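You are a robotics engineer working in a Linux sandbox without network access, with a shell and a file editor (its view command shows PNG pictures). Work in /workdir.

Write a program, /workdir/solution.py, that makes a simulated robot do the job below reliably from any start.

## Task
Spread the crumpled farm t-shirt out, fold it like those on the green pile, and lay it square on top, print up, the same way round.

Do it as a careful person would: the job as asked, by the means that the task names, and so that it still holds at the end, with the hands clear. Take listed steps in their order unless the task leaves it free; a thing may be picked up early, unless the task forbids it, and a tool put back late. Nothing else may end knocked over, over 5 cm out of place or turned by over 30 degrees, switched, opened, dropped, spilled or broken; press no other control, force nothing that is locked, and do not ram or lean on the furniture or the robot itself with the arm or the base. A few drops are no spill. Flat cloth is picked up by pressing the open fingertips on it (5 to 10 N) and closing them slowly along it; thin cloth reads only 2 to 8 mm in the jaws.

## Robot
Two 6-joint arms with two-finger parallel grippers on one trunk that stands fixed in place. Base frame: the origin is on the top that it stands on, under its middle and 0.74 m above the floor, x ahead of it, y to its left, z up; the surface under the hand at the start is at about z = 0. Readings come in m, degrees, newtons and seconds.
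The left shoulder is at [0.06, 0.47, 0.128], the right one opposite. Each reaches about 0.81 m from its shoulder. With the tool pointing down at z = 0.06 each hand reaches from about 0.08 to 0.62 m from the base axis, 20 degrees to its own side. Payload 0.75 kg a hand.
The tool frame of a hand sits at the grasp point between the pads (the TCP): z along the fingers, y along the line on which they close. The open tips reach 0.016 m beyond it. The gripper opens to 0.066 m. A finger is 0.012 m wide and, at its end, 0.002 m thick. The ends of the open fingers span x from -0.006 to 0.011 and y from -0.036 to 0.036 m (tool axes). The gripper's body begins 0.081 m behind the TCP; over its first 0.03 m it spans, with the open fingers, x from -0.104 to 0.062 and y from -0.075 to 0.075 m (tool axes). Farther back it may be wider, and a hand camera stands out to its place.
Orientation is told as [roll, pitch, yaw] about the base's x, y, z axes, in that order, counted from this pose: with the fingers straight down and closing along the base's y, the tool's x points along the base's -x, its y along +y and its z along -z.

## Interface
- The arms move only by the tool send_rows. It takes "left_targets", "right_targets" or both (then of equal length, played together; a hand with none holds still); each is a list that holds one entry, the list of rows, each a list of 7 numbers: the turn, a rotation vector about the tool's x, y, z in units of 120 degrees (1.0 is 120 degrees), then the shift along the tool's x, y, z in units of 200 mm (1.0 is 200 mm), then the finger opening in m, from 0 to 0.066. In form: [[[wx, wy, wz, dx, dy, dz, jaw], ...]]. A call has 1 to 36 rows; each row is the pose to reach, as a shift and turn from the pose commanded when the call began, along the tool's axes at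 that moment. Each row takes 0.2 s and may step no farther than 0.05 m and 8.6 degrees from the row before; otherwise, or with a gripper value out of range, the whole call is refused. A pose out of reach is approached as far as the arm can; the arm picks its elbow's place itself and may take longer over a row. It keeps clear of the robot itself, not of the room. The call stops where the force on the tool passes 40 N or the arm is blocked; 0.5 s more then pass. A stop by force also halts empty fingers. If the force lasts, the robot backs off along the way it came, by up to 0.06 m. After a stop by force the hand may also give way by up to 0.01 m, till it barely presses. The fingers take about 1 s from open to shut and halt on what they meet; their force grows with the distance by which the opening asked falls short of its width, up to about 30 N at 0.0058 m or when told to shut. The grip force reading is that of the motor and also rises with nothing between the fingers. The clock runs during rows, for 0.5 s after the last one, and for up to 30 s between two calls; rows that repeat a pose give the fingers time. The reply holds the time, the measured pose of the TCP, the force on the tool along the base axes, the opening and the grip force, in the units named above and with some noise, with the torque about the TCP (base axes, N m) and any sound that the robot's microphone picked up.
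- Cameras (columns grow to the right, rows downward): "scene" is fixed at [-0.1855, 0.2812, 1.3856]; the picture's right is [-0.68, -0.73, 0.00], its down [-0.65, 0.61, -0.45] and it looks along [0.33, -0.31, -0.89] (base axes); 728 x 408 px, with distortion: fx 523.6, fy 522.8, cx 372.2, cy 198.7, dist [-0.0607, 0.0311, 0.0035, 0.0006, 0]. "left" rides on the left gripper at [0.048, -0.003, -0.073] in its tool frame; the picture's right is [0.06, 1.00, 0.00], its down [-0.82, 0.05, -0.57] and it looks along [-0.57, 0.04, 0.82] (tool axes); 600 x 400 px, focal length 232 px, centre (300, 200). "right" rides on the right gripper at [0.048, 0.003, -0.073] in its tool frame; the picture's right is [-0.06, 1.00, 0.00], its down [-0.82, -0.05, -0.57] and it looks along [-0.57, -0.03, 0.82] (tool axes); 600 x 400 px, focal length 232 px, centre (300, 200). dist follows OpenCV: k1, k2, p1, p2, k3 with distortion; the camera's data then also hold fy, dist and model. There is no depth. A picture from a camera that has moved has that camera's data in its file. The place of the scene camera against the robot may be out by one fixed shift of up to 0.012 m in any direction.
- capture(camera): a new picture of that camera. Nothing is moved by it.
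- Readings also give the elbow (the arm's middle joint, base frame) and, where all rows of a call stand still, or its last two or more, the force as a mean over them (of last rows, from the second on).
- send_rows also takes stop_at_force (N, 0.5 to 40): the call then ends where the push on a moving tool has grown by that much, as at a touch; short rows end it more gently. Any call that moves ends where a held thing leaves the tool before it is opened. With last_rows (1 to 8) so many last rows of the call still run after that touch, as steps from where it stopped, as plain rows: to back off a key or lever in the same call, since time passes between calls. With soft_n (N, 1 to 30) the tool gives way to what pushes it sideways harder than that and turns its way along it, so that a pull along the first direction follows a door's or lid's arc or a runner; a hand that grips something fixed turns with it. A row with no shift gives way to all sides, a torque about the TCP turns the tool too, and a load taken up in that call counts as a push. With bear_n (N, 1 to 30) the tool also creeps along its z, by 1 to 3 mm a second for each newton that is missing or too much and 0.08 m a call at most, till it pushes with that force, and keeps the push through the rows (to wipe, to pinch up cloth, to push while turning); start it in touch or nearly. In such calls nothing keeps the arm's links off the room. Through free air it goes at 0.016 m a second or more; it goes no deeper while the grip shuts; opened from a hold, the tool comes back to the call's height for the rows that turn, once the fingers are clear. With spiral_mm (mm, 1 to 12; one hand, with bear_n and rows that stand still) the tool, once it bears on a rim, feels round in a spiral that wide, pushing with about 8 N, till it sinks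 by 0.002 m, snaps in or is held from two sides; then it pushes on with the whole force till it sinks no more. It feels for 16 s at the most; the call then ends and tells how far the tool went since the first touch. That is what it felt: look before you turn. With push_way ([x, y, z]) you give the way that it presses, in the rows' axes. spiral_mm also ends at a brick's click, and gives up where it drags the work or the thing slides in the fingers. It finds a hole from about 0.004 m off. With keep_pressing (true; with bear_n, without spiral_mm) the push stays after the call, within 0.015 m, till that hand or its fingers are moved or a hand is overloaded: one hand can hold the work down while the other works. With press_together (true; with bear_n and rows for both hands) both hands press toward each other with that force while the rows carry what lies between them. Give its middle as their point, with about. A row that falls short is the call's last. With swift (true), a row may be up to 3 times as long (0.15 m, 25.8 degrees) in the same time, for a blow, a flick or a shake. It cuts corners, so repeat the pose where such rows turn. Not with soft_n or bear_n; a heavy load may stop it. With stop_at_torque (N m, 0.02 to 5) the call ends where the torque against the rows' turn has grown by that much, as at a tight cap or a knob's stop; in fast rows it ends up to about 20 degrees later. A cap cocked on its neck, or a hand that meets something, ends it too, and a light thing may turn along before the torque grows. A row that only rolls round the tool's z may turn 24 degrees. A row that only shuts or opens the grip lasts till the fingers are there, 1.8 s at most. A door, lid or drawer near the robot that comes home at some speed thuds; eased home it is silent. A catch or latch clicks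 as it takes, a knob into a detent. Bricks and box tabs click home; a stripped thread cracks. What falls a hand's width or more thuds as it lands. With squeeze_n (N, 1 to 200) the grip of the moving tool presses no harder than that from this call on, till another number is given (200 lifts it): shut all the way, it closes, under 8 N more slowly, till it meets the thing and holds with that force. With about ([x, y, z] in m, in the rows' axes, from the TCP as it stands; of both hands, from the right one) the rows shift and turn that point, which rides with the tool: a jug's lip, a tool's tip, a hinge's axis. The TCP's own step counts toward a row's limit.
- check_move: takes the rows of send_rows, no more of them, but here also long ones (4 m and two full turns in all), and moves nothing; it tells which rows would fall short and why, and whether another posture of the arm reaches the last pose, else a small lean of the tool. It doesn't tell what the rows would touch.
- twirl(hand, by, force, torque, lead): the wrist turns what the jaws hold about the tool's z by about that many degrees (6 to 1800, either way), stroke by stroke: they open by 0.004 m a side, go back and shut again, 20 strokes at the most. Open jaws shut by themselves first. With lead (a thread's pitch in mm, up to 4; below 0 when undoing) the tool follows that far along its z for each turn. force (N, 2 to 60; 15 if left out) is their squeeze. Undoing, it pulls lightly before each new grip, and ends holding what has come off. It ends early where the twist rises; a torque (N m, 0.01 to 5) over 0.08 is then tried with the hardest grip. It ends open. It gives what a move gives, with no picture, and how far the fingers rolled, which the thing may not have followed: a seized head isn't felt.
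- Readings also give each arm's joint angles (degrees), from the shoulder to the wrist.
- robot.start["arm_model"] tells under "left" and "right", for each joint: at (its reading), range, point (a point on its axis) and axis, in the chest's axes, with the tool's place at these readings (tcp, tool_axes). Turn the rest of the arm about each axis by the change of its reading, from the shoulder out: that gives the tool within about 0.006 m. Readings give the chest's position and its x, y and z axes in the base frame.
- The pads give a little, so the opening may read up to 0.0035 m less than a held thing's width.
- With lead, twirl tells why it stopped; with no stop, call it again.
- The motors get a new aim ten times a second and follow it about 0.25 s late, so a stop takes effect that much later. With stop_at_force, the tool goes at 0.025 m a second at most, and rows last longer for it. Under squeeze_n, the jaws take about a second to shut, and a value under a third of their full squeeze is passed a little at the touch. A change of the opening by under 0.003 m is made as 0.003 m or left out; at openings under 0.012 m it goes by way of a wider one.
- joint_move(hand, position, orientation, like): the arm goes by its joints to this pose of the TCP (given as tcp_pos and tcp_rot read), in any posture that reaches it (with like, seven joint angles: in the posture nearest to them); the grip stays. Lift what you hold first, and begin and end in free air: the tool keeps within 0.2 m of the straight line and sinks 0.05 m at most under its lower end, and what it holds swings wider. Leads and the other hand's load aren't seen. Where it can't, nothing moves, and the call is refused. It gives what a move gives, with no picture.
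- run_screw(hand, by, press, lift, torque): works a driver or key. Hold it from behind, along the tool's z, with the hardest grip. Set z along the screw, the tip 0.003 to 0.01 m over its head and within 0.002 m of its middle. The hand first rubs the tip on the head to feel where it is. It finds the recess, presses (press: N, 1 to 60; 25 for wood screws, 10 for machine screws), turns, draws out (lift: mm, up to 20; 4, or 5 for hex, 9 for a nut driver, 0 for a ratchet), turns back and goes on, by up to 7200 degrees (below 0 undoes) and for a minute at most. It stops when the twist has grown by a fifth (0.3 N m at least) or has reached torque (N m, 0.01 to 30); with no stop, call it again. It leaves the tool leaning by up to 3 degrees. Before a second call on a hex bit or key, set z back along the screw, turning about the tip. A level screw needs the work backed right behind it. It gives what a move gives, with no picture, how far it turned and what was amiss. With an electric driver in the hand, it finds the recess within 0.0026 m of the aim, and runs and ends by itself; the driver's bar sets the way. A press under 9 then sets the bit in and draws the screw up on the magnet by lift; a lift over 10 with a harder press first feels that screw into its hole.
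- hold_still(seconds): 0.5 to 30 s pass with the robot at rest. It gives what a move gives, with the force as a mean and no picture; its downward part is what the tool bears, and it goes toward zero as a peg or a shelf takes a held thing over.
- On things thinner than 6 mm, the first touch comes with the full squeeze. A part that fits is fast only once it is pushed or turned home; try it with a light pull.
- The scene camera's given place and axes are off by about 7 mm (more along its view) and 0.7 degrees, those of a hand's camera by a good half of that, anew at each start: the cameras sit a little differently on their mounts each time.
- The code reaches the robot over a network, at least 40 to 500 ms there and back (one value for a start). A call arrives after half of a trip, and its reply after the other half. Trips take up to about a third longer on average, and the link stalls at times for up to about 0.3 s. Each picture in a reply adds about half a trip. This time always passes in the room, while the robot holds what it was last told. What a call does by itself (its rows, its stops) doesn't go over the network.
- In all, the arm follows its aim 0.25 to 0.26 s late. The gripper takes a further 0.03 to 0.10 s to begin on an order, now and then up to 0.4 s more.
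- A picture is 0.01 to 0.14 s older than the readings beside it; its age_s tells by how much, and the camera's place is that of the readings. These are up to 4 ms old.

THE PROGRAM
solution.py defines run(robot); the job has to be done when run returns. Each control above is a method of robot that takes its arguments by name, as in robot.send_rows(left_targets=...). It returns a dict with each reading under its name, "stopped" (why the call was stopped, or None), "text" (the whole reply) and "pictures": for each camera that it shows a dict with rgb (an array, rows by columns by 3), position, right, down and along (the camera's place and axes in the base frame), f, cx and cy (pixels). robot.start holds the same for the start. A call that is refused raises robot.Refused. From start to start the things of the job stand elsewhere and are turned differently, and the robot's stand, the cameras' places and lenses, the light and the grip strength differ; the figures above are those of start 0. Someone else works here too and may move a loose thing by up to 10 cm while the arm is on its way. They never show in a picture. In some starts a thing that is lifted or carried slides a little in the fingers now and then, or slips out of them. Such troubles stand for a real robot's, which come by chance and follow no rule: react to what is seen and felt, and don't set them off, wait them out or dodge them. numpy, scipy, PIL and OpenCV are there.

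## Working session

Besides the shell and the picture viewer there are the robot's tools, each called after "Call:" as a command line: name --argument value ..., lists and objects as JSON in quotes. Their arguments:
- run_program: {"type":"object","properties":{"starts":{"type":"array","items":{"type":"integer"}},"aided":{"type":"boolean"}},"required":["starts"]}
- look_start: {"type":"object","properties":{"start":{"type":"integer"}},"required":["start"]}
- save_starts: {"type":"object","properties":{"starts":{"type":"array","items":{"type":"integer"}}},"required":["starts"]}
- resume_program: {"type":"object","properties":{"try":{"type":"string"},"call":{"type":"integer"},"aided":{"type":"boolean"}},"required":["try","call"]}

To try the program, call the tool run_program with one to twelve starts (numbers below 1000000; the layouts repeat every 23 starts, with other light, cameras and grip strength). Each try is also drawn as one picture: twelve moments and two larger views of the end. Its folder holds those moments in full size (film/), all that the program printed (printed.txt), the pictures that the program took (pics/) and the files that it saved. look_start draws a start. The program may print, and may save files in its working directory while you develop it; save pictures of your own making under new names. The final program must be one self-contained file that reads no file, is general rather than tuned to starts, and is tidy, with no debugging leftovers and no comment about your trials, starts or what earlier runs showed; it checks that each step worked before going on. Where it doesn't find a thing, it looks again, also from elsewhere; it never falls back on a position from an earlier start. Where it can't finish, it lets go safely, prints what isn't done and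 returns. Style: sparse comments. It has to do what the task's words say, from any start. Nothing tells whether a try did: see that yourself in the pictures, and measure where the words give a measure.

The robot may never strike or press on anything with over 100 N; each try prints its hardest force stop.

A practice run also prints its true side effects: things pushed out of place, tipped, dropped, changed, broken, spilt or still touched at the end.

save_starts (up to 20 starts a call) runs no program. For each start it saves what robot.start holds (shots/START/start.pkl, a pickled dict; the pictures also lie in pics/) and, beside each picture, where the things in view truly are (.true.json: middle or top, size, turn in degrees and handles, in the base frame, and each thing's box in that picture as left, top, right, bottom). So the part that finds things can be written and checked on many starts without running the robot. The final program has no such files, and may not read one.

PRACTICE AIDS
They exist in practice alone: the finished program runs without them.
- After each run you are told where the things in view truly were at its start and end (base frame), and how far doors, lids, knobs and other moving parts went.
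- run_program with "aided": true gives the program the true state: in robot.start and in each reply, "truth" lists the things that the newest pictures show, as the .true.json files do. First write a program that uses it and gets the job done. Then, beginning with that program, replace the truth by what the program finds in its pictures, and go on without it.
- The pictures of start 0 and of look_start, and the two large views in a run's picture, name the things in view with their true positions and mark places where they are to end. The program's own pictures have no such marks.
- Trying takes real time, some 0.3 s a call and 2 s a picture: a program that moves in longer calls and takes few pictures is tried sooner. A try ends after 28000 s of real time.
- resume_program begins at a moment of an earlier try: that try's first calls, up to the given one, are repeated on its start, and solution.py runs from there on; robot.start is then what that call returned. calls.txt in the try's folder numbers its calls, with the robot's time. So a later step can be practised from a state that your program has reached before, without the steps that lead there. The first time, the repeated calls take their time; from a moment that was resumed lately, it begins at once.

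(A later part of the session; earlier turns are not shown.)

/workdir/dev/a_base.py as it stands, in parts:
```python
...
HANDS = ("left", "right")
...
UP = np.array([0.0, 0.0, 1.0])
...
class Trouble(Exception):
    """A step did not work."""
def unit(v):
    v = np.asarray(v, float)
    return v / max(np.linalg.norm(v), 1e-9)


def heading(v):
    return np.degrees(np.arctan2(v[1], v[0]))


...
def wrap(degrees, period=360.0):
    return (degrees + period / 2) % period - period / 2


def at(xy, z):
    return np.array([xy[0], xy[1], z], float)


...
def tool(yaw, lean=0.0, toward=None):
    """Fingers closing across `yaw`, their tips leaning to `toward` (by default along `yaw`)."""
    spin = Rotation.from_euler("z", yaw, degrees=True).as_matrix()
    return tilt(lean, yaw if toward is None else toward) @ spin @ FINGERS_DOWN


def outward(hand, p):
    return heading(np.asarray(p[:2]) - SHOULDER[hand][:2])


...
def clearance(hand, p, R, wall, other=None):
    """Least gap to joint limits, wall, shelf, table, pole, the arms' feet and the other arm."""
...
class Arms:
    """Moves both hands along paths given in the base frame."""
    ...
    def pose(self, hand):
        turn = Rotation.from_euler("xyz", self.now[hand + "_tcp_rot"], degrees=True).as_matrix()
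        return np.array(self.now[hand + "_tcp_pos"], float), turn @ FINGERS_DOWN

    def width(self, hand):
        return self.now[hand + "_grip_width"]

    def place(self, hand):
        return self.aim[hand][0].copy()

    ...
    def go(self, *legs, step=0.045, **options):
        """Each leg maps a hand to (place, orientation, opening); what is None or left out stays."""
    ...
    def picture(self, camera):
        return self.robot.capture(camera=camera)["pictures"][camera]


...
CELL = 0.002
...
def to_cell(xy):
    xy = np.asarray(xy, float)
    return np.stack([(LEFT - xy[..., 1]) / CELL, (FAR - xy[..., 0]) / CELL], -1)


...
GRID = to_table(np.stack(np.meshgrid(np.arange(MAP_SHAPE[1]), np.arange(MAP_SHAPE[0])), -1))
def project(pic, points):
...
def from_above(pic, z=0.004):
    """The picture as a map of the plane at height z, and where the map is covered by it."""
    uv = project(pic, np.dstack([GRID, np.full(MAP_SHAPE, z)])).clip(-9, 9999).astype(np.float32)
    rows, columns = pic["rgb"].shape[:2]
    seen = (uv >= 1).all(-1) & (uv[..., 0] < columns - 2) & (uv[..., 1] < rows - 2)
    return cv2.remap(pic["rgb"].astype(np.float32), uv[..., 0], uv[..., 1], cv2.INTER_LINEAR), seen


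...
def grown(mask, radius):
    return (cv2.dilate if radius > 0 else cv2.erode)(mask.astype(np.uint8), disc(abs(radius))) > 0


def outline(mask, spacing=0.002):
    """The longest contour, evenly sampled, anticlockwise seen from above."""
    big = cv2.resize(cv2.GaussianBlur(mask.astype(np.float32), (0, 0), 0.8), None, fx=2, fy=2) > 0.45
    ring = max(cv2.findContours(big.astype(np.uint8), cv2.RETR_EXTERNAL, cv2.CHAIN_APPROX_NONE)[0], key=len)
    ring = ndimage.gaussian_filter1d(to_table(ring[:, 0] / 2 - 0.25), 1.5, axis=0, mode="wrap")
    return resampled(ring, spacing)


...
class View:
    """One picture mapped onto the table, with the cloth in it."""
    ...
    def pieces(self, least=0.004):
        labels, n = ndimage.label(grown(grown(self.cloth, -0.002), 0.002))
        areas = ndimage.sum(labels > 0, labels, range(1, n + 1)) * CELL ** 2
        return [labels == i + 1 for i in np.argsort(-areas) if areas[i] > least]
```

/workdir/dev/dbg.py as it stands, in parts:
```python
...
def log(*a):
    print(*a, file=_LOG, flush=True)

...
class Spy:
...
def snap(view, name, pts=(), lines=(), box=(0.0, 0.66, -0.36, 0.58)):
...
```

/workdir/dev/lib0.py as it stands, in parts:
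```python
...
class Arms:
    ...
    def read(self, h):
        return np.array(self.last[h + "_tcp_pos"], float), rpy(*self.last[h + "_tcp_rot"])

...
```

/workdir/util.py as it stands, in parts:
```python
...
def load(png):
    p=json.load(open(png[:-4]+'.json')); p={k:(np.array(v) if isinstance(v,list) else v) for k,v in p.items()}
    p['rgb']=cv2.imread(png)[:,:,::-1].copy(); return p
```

View /workdir/v/a.jpg

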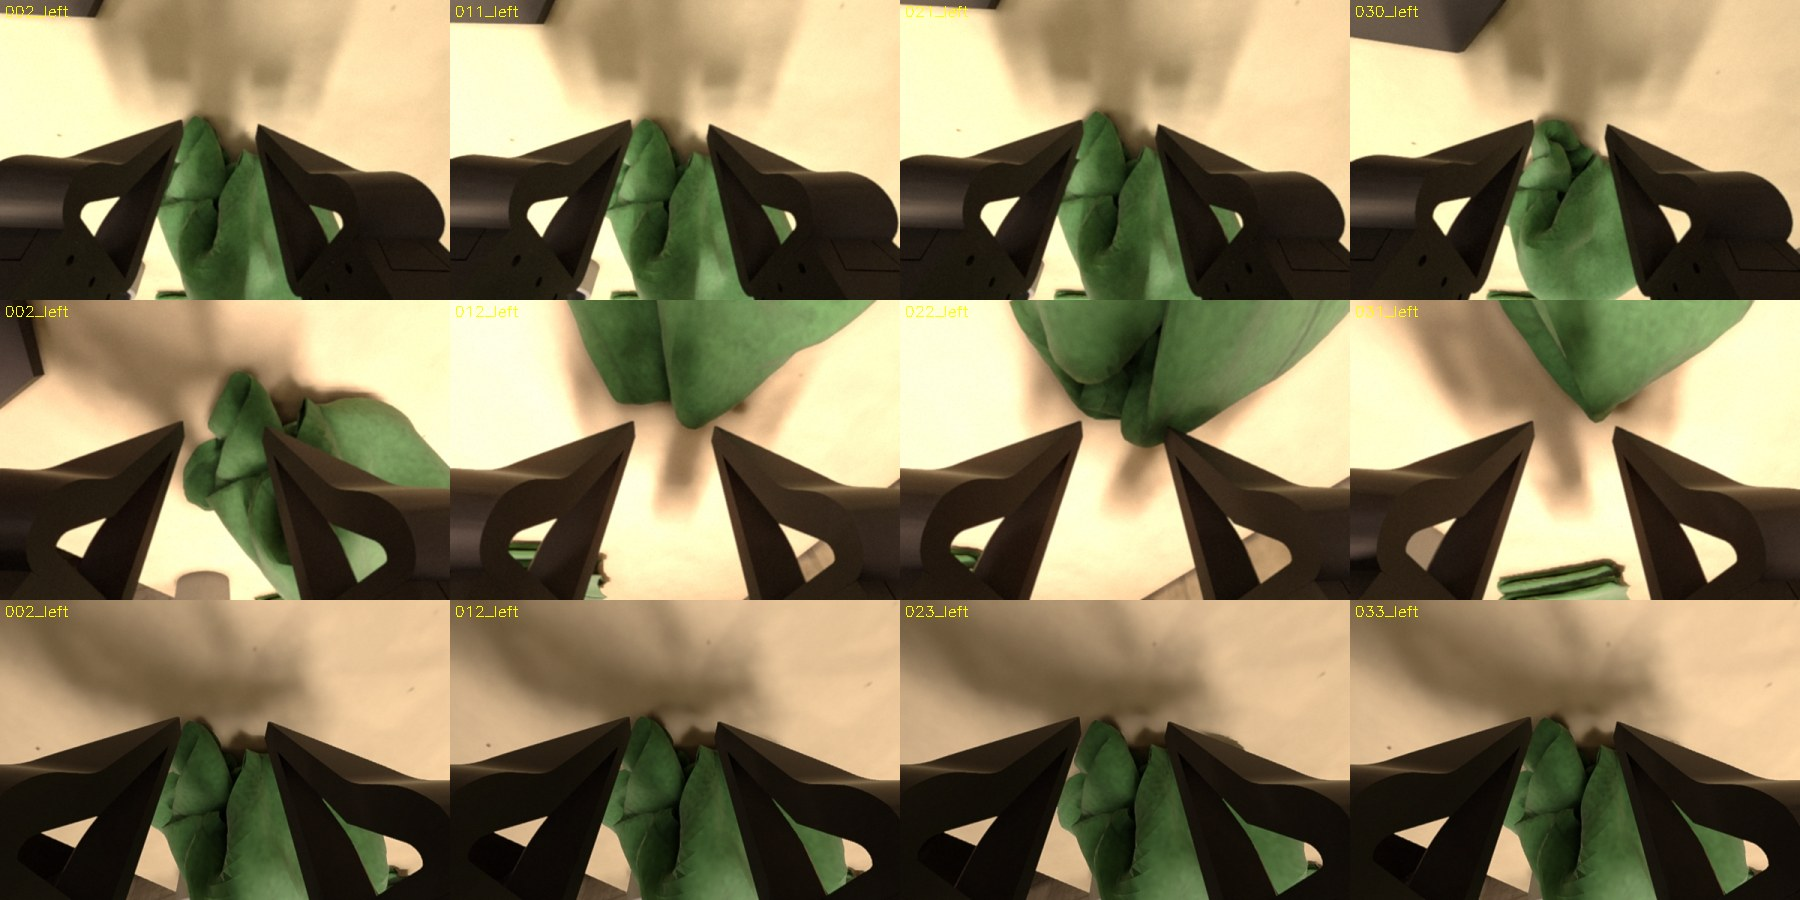

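```bash
cd /workdir
cat > dev/b_hands.py <<'EOF'


def tips(mask, sharper=140, span=0.03):
    """Corners of a silhouette as (place, inward direction, angle)."""
    ring, n = outline(mask), int(span / 0.002)
    a, b = np.roll(ring, n, 0) - ring, np.roll(ring, -n, 0) - ring
    angle = np.degrees(np.arctan2(b[:, 0] * a[:, 1] - b[:, 1] * a[:, 0], (a * b).sum(1))) % 360
    found = np.where((angle == ndimage.minimum_filter1d(angle, 21, mode="wrap")) & (angle < sharper))[0]
    return [(ring[i], unit(unit(a[i]) + unit(b[i])), angle[i]) for i in found]


def radial(hand, p, lean=0.0, twist=0.0):
    return tool(outward(hand, p) + twist, lean, outward(hand, p))


def other_hand(hand):
    return HANDS[hand == "left"]


class Worker:
    """Looks and pinches. Places are those of the scene camera's map; `shift` takes them to a hand's readings."""

    PARK = {"left": np.array([0.27, 0.53, 0.2]), "right": np.array([0.3, -0.42, 0.2])}

    def __init__(self, robot):
        self.arms = Arms(robot)
        self.wall = 0.6
        self.shift = {h: np.zeros(2) for h in HANDS}
        self.shift_known = set()
        self.view = View(robot.start["pictures"]["scene"])

    def look(self):
        self.view = View(self.arms.picture("scene"))
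        return self.view

    def real(self, hand, xy, z):
        return at(np.asarray(xy[:2]) + self.shift[hand], z)

    def pinch_pose(self, hand, xy, closing, slack, other=None):
        """The roomiest orientation whose fingers close along `closing`, give or take `slack` degrees."""
        p, best = self.real(hand, xy, 0.018), (-np.inf, None, None)
        for turn in np.linspace(-slack, slack, 2 * int(slack // 15) + 1):
            yaw = outward(hand, p) + wrap(closing + 90 + turn - outward(hand, p), 180)
            for lean in range(-30, 50, 7):
                R = tool(yaw, lean)
                room = min(clearance(hand, p + dz * UP, R, self.wall, other) for dz in (0, 0.05))
                score = 4000 * min(room, 0.022) - 0.4 * abs(lean) - 0.4 * abs(turn)
                if score > best[0]:
                    best = score, R, room
        return best[1:]

    def sight(self, hand, xy):
        """Matches the hand camera's silhouette round xy to the scene camera's, and so renews the hand's shift."""
        close = View(self.arms.picture(hand))
        guess = xy + self.shift[hand]
        reach = 22 if hand not in self.shift_known else 11
        weight = close.seen & ~grown(close.dark, 0.004)
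        weight = weight * np.exp(-(np.linalg.norm(GRID - guess, axis=-1) / 0.06) ** 2)
        c, r = np.round(to_cell(guess)).astype(int)
        n = 50
        patch = np.pad(((close.cloth * 2.0 - 1) * weight).astype(np.float32), n)[r:r + 2 * n + 1, c:c + 2 * n + 1]
        c, r = np.round(to_cell(xy)).astype(int)
        scene = ((self.view.cloth * 2.0 - 1) * ~self.view.dark).astype(np.float32)
        m = n + reach
        match = cv2.matchTemplate(np.pad(scene, m)[r:r + 2 * m + 1, c:c + 2 * m + 1], patch, cv2.TM_CCORR)
        match /= max(np.abs(patch).sum(), 1.0)
        steps = np.arange(-reach, reach + 1)
        cost = 0.03 * (steps[:, None] ** 2 + steps ** 2) / reach ** 2
        j, i = np.unravel_index((match - cost).argmax(), match.shape)
        share = (patch > 0) * patch
        good = match[j, i] > 0.75 and share.sum() > 25
        snap(close, "hand" + hand[0], [guess, guess + CELL * np.array([steps[j], steps[i]])], box=(guess[0] - 0.12, guess[0] + 0.12, guess[1] - 0.12, guess[1] + 0.12))  # DBG
        log("   sight", hand, np.round(self.shift[hand], 3), CELL * np.array([steps[j], steps[i]]), match[j, i].round(2), share.sum().round())  # DBG
        if good:
            self.shift[hand] = self.shift[hand] + CELL * np.array([steps[j], steps[i]])
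            self.shift_known.add(hand)
            if other_hand(hand) not in self.shift_known:
                self.shift[other_hand(hand)] = self.shift[hand].copy()
        return good

    def pinch(self, grips, opening=0.045, force=6):
        """grips: {hand: (place, orientation)}. Returns the hands that caught cloth."""
        arms = self.arms
        arms.go({h: (self.real(h, xy, 0.13), R, opening) for h, (xy, R) in grips.items()},
                {h: (self.real(h, xy, 0.06), R) for h, (xy, R) in grips.items()})
        for h, (xy, R) in grips.items():
            self.sight(h, xy)
        down = {}
        for h, (xy, R) in grips.items():
            lag = arms.pose(h)[0] - arms.place(h)
            goal = self.real(h, xy - 0.016 * R[:2, 2], 0.02) - at(lag[:2].clip(-0.01, 0.01), 0)
            down[h] = (goal, R)
        arms.go({h: (at(p, 0.05), R) for h, (p, R) in down.items()}, down)
        for h, (xy, R) in grips.items():
            arms.go({h: (), "rows": 4}, {h: (None, None, 0.0)}, bear_n=force, push_way=(R.T @ -UP).tolist())
        return [h for h in grips if arms.width(h) > 0.0004]

    def let_go(self, hands, opening=0.04):
        arms = self.arms
        arms.go({h: (None, None, opening) for h in hands},
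                {h: (arms.place(h) - 0.04 * arms.aim[h][1][:, 2] + 0.05 * UP,) for h in hands})

    def park(self, hands=HANDS):
        self.arms.go({h: (self.PARK[h], radial(h, self.PARK[h])) for h in hands})
EOF
cat > dev/e4.py <<'EOF'

def shirt_mask(W):
    ms = [m for m in W.view.pieces() if np.linalg.norm(GRID[m].mean(0) - [0.17, -0.23]) > 0.07]
    m = ms[0] & ~W.pile
    lab, n = ndimage.label(grown(grown(m, -0.003), 0.003))
    return lab == 1 + np.argmax(np.bincount(lab.ravel())[1:])

def mark(W, robot, name, extra=()):
    tr = robot.truth; m = shirt_mask(W)
    snap(W.view, name, [np.array(c[:2]) - W.off for c in tr["own_corners"]], [outline(m)] + [np.array([t[0], t[0] + 0.04 * t[1]]) for t in extra])

def reachable(W, h, t):
    p = t[0] + 0.013 * t[1]
    R, room = W.pinch_pose(h, p, heading(t[1]) + 90, 45)
    return (p, R) if room > 0.003 else None

def stretch_lay(W, robot, d):
    A = W.arms; c = 0.08
    def both(x, d, z, lean, **k):
        ps = {"left": np.array([x, c + d / 2, z]), "right": np.array([x, c - d / 2, z])}
        return dict({h: (p, radial(h, p, lean)) for h, p in ps.items()}, **k)
    d = min(d, 0.5)
    A.go({h: (A.place(h) + 0.12 * UP,) for h in HANDS}, both(0.27, d, 0.46, 45), {"left": (), "rows": 2})
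    ref = None
    for k in range(12):
        d += 0.025
        A.go(both(0.27, d, 0.46, 45))
        gap = A.pose("left")[0][1] - A.pose("right")[0][1]
        F = (A.now["right_force"][1] - A.now["left_force"][1]) / 2
        log(f"   STRETCH d={d:.3f} gap-d={gap-d:.4f} F={F:.1f} w={A.width('left')},{A.width('right')}")
        if F > 6 or d > 0.57: break
    A.picture("left"); A.picture("scene")
    d -= 0.02
    z = 0.48 if d < 0.4 else 0.42
    x0 = 0.15 if d < 0.4 else 0.18
    A.go(both(x0, d, z, 35, step=0.03), {"left": (), "rows": 3}, both(x0 + 0.13, d, z - 0.08, 35), both(0.45, d, 0.17, 35), both(0.53, d, 0.035, 40))
    W.let_go(HANDS); W.park()

def run(robot):
    robot = Spy(robot)
    W = Worker(robot); A = W.arms
    rng = np.random.default_rng(int(abs(robot.start["left_tcp_pos"][0]) * 1e4))
    pm = [m for m in W.view.pieces() if GRID[m][:, 1].mean() < -0.1][0]
    W.pile = grown(pm, 0.006)
    W.off = np.array([t for t in robot.start["truth"] if t["name"].startswith("folded")][0]["centre"][:2]) - GRID[pm].mean(0) - [-0.003, -0.004]
    rounds = 0
    for k in range(7):
        try:
            m = shirt_mask(W); c = GRID[m].mean(0); T = tips(m)
            if m.sum() * CELL ** 2 < 0.04:
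                T = [t for t in T if reachable(W, "left", t)]
                t = max(T, key=lambda t: np.linalg.norm(t[0] - c) - t[2] * 0.0005)
                mark(W, robot, "heap", [t])
                if not W.pinch({"left": reachable(W, "left", t)}): raise Trouble("missed")
                p = A.place("left")
                P = [np.array(q) for q in ([0.32, 0.25, 0.4], [0.32, 0.0, 0.57], [0.32, 0.2, 0.42], [0.32, 0.42, 0.2], [0.32, 0.52, 0.05])]
                A.go({"left": (at(p, 0.12),)}, {"left": (P[0], radial("left", P[0], 30))}, {"left": (P[1], radial("left", P[1], 70))}, {"left": (), "rows": 5},
                     {"left": (P[2], radial("left", P[2], 40))}, {"left": (P[3], radial("left", P[3], 10))}, {"left": (P[4], radial("left", P[4]))})
                W.look(); m = shirt_mask(W)
                t = max(tips(m), key=lambda t: np.linalg.norm(t[0] - P[4][:2]))
                mark(W, robot, "line", [t])
                g = reachable(W, "right", t)
                if g is None or not W.pinch({"right": g}): raise Trouble("missed")
                d = np.linalg.norm(t[0] - P[4][:2]) - 0.02
            else:
                best = None
                G = {h: [reachable(W, h, t) for t in T] for h in HANDS}
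                for i, a in enumerate(T):
                    for j, b in enumerate(T):
                        d = np.linalg.norm(a[0] - b[0])
                        if G["left"][i] and G["right"][j] and d > 0.2 and a[0][1] > b[0][1] - 0.05:
                            u = unit(a[0] - b[0]); s = (GRID[m] - b[0]) @ [u[1], -u[0]]
                            side = min((s > 0).mean(), (s < 0).mean())
                            sc = -a[2] / 200 - b[2] / 200 - 3 * side - 1.5 * (a[0][0] + b[0][0]) + d
                            if best is None or sc > best[0]: best = sc, i, j, d
                if best is None: break
                _, i, j, d = best
                mark(W, robot, "laid", [T[i], T[j]])
                if rounds == 4: return
                if len(W.pinch({"left": G["left"][i], "right": G["right"][j]})) < 2: raise Trouble("missed")
                d -= 0.03
            stretch_lay(W, robot, d); rounds += 1
        except Trouble as e:
            log("trouble", e)
            W.let_go(HANDS); W.park()
        W.look()
    mark(W, robot, "laid")
EOF
cat > dev/fake.py <<'EOF'
# kinematic dry run: checks row limits and clearances, replays start pictures
import sys, os, pickle, numpy as np
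sys.path.insert(0,'/workdir'); os.makedirs('/tmp/t',exist_ok=True); os.chdir('/tmp/t')
import solution as S
from scipy.spatial.transform import Rotation as Rot
class Fake:
    class Refused(Exception): pass
    def __init__(s,st,pics=None):
        import json
        s.start=pickle.load(open(f'/workdir/shots/{st}/start.pkl','rb')); s.start['truth']=json.load(open(f'/workdir/shots/{st}/pics/000_scene.true.json'))['things']
        s.r=dict(s.start); s.pics=pics or []; s.cur=s.start['pictures']['scene']; s.wall=0.6
        s.P={h:(np.array(s.r[h+'_tcp_pos']),Rot.from_euler('xyz',s.r[h+'_tcp_rot'],degrees=True).as_matrix()@S.FINGERS_DOWN) for h in S.HANDS}
    def capture(s,camera):
        if camera=='scene' and s.pics: s.cur=s.pics.pop(0)
        if camera=='scene': return {'pictures':{camera:s.cur}}
        p,R=s.P[camera]; import cv2
        pic=dict(position=p+R@[0.048,0,-0.073],right=R@[0,1.,0],down=R@[-0.82,0,-0.57],along=R@[-0.57,0,0.82],f=232.,cx=300.,cy=200.)
        u,v=np.meshgrid(np.arange(600),np.arange(400)); d=pic['along']+((u-300)/232)[...,None]*pic['right']+((v-200)/232)[...,None]*pic['down']
        P=pic['position']+d*((0.004-pic['position'][2])/np.minimum(d[...,2],-1e-3))[...,None]; uv=S.project(s.cur,P).clip(-9,9999).astype(np.float32)
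        pic['rgb']=cv2.remap(s.cur['rgb'],uv[...,0],uv[...,1],1); return {'pictures':{camera:pic}}
    def hold_still(s,seconds): return s.r
    def send_rows(s,**k):
        hs=[h for h in S.HANDS if h+'_targets' in k]; n=len(k[hs[0]+'_targets'][0]); assert n<=36
        P0=dict(s.P); worst=(9,); f=3 if k.get('swift') else 1; s.r=dict(s.r)
        for i in range(n):
            for h in hs:
                row=np.array(k[h+'_targets'][0][i]); p=P0[h][0]+P0[h][1]@row[3:6]*0.2; R=P0[h][1]@Rot.from_rotvec(row[:3]*np.radians(120)).as_matrix()
                assert np.linalg.norm(p-s.P[h][0])<=0.05*f and np.degrees(Rot.from_matrix(s.P[h][1].T@R).magnitude())<=8.6*f,(i,h)
                s.P[h]=(p,R); s.r[h+'_grip_width']=max(row[6],0.002)
            for h in hs: worst=min(worst,(round(S.clearance(h,*s.P[h],s.wall,s.P[S.HANDS[h=='left']]),3),h,i,s.P[h][0].round(2).tolist()))
        for h in hs:
            s.r[h+'_tcp_pos']=s.P[h][0].round(4).tolist(); s.r[h+'_tcp_rot']=Rot.from_matrix(s.P[h][1]@S.FINGERS_DOWN).as_euler('xyz',degrees=True).round(1).tolist()
        s.r['clock']=round(s.r['clock']+0.2*n+0.8,1)
        if worst[0]<0.008: print('t',s.r['clock'],'rows',n,'tight',worst)
        return s.r
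EOF
cat dev/a_base.py dev/b_hands.py dev/dbg.py dev/e4.py > solution.py
python3 - <<'EOF'
import sys; sys.path.insert(0,'/workdir/dev')
from fake import *
from util import load
import time
t0=time.time()
pics=[load('/workdir/runs/005_start2/pics/007_scene.png')]*2+[load('/workdir/runs/005_start2/pics/017_scene.png')]*3
F=Fake(2,pics); S.run(F); print(F.r['clock'],time.time()-t0)
EOF
grep -v "^#" /tmp/t/log.txt | head -20
```

```text
t 21.2 rows 13 tight (np.float64(-0.031), 'right', 0, [0.38, -0.43, 0.2])
t 28.6 rows 1 tight (np.float64(0.004), 'left', 0, [0.27, 0.34, 0.46])
t 29.6 rows 1 tight (np.float64(-0.002), 'left', 0, [0.27, 0.36, 0.46])
t 30.6 rows 1 tight (np.float64(-0.008), 'left', 0, [0.27, 0.37, 0.46])
t 35.4 rows 20 tight (np.float64(-0.05), 'left', 3, [0.18, 0.36, 0.42])
t 36.8 rows 3 tight (np.float64(-0.02), 'right', 2, [0.51, -0.21, 0.12])
t 39.0 rows 7 tight (np.float64(-0.031), 'right', 0, [0.48, -0.24, 0.13])
t 59.2 rows 1 tight (np.float64(0.006), 'left', 0, [0.27, 0.34, 0.46])
t 60.2 rows 1 tight (np.float64(-0.0), 'left', 0, [0.27, 0.35, 0.46])
t 61.2 rows 1 tight (np.float64(-0.006), 'left', 0, [0.27, 0.36, 0.46])
t 62.2 rows 1 tight (np.float64(-0.012), 'left', 0, [0.27, 0.38, 0.46])
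t 67.0 rows 20 tight (np.float64(-0.056), 'left', 3, [0.18, 0.37, 0.42])
t 68.4 rows 3 tight (np.float64(-0.02), 'right', 2, [0.51, -0.22, 0.12])
t 70.6 rows 7 tight (np.float64(-0.031), 'right', 0, [0.48, -0.25, 0.13])
t 90.8 rows 1 tight (np.float64(0.006), 'left', 0, [0.27, 0.34, 0.46])
t 91.8 rows 1 tight (np.float64(-0.0), 'left', 0, [0.27, 0.35, 0.46])
t 92.8 rows 1 tight (np.float64(-0.006), 'left', 0, [0.27, 0.36, 0.46])
t 93.8 rows 1 tight (np.float64(-0.012), 'left', 0, [0.27, 0.38, 0.46])
t 98.6 rows 20 tight (np.float64(-0.056), 'left', 3, [0.18, 0.37, 0.42])
t 100.0 rows 3 tight (np.float64(-0.02), 'right', 2, [0.51, -0.22, 0.12])
t 102.2 rows 7 tight (np.float64(-0.031), 'right', 0, [0.48, -0.25, 0.13])
t 122.4 rows 1 tight (np.float64(0.006), 'left', 0, [0.27, 0.34, 0.46])
t 123.4 rows 1 tight (np.float64(-0.0), 'left', 0, [0.27, 0.35, 0.46])
t 124.4 rows 1 tight (np.float64(-0.006), 'left', 0, [0.27, 0.36, 0.46])
t 125.4 rows 1 tight (np.float64(-0.012), 'left', 0, [0.27, 0.38, 0.46])
t 130.2 rows 20 tight (np.float64(-0.056), 'left', 3, [0.18, 0.37, 0.42])
t 131.6 rows 3 tight (np.float64(-0.02), 'right', 2, [0.51, -0.22, 0.12])
t 133.8 rows 7 tight (np.float64(-0.031), 'right', 0, [0.48, -0.25, 0.13])
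133.8 4.2685182094573975
   sight left [0. 0.] [0. 0.] 1.0 1088.0
   sight right [0. 0.] [0. 0.] 1.0 1104.0
   STRETCH d=0.525 gap-d=0.0000 F=-0.4 w=0.002,0.002
   STRETCH d=0.550 gap-d=0.0000 F=-0.4 w=0.002,0.002
   STRETCH d=0.575 gap-d=-0.0000 F=-0.4 w=0.002,0.002
   sight left [0. 0.] [0. 0.] 1.0 1053.0
   sight right [0. 0.] [0. 0.] 1.0 1057.0
   STRETCH d=0.319 gap-d=-0.0001 F=-0.4 w=0.002,0.002
   STRETCH d=0.344 gap-d=-0.0001 F=-0.4 w=0.002,0.002
   STRETCH d=0.369 gap-d=-0.0001 F=-0.4 w=0.002,0.002
   STRETCH d=0.394 gap-d=-0.0001 F=-0.4 w=0.002,0.002
   STRETCH d=0.419 gap-d=-0.0001 F=-0.4 w=0.002,0.002
   STRETCH d=0.444 gap-d=-0.0001 F=-0.4 w=0.002,0.002
   STRETCH d=0.469 gap-d=-0.0001 F=-0.4 w=0.002,0.002
   STRETCH d=0.494 gap-d=-0.0001 F=-0.4 w=0.002,0.002
   STRETCH d=0.519 gap-d=-0.0001 F=-0.4 w=0.002,0.002
   STRETCH d=0.544 gap-d=-0.0001 F=-0.4 w=0.002,0.002
   STRETCH d=0.569 gap-d=-0.0001 F=-0.4 w=0.002,0.002
   STRETCH d=0.594 gap-d=-0.0001 F=-0.4 w=0.002,0.002
   sight left [0. 0.] [0. 0.] 1.0 1053.0
```

```bash
cd /workdir; python3 - <<'EOF'
s=open('dev/b_hands.py').read()
s=s.replace('''        self.wall = 0.6
''','').replace('''        self.view = View(robot.start["pictures"]["scene"])
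''','''        self.view = View(robot.start["pictures"]["scene"])
        self.wall = find_wall(robot.start["pictures"]["scene"])
''')
s=s.replace('''class Worker:''','''def find_wall(pic):
    """How far ahead the bright table top ends."""
    rgb, seen = from_above(pic, 0.0)
    band = abs(GRID[0, :, 1] - 0.05) < 0.25
    light = np.log(rgb[:, band].sum(-1) + 20)
    drop = (light[4:] - light[:-4]) * (seen[4:, band] & seen[:-4, band])
    drop = np.percentile(ndimage.maximum_filter1d(drop, 3, axis=0), 35, axis=1)
    ahead = GRID[2:-2, 0, 0]
    return ahead[np.argmax(drop * (ahead > 0.45))]


class Worker:''')
s=s.replace("clearance(hand, p + dz * UP, R, self.wall, other) for","self.room(hand, p + dz * UP, R, other) for")
s=s.replace('''    def pinch_pose(''','''    def room(self, hand, p, R, other=None):
        return clearance(hand, p, R, self.wall + self.shift[hand][0], other)

    def carry_pose(self, hand, p, lean=0.0, yaw=None):
        """(p, orientation): the one nearest to leaning outward by `lean` that leaves room."""
        out, best = outward(hand, p), (-np.inf, None)
        yaw = out if yaw is None else yaw
        for side in (0, -25, 25, -50, 50):
            for more in (0, 10, -10, 20, -20, 30, -30, 40, 50, 60, 70):
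                score = -abs(more) - 0.5 * abs(side)
                if score > best[0]:
                    R = tool(yaw + side, lean + more, out + side)
                    score += 6000 * min(self.room(hand, p, R) - 0.02, 0)
                    best = max(best, (score, R), key=lambda b: b[0])
        return p, best[1]

    def pinch_pose(''')
s=s.replace('''        arms.go({h: (None, None, opening) for h in hands},
                {h: (arms.place(h) - 0.04 * arms.aim[h][1][:, 2] + 0.05 * UP,) for h in hands})
''','''        arms.go({h: (None, None, opening) for h in hands},
                {h: (arms.place(h) - 0.03 * arms.aim[h][1][:, 2] + 0.02 * UP,) for h in hands})
''').replace('''        self.arms.go({h: (self.PARK[h], radial(h, self.PARK[h])) for h in hands})
''','''        via = {}
        for h in hands:
            p = self.arms.place(h)
            via[h] = self.carry_pose(h, np.array([min(p[0], self.wall - 0.22), p[1], max(p[2], 0.11)]), 15)
        self.arms.go(via, {h: (self.PARK[h], radial(h, self.PARK[h])) for h in hands})
''').replace('"right": np.array([0.3, -0.42, 0.2])','"right": np.array([0.29, -0.43, 0.2])')
open('dev/b_hands.py','w').write(s)
s=open('dev/e4.py').read()
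s=s.replace("(p, radial(h, p, lean)) for h, p in ps.items()","W.carry_pose(h, p, lean) for h, p in ps.items()").replace("c = 0.08","c = 0.06").replace("both(0.45, d, 0.17, 35), both(0.53, d, 0.035, 40)","both(0.42, d, 0.19, 45), both(0.47, d, 0.1, 45), both(0.52, d, 0.035, 40)").replace("x0 = 0.15 if d < 0.4 else 0.18","x0 = 0.16 if d < 0.4 else 0.2").replace("0.27, d, 0.46","0.29, d, 0.45")
open('dev/e4.py','w').write(s)
s=open('dev/fake.py').read()
s=s.replace("s.wall=0.6","s.wall=0.6+[t for t in s.start['truth'] if t['name'].startswith('folded')][0]['centre'][0]-0.153").replace("worst[0]<0.008","worst[0]<0.004")
open('dev/fake.py','w').write(s)
EOF
cat dev/a_base.py dev/b_hands.py dev/dbg.py dev/e4.py > solution.py
python3 - <<'EOF'
import sys; sys.path.insert(0,'/workdir/dev')
from fake import *
from util import load
import time
print([(i,round(float(S.find_wall(Fake(i).cur)),3)) for i in range(26)])
t0=time.time()
pics=[load('/workdir/runs/005_start2/pics/007_scene.png')]*2+[load('/workdir/runs/005_start2/pics/017_scene.png')]*3
F=Fake(1,pics); S.run(F); print(F.r['clock'],time.time()-t0)
EOF
```

```text
[(0, 0.596), (1, 0.604), (2, 0.634), (3, 0.568), (4, 0.65), (5, 0.6), (6, 0.596), (7, 0.598), (8, 0.616), (9, 0.582), (10, 0.594), (11, 0.59), (12, 0.606), (13, 0.606), (14, 0.598), (15, 0.604), (16, 0.584), (17, 0.576), (18, 0.668), (19, 0.576), (20, 0.64), (21, 0.622), (22, 0.66), (23, 0.592), (24, 0.6), (25, 0.65)]
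136.2 4.252658128738403
```

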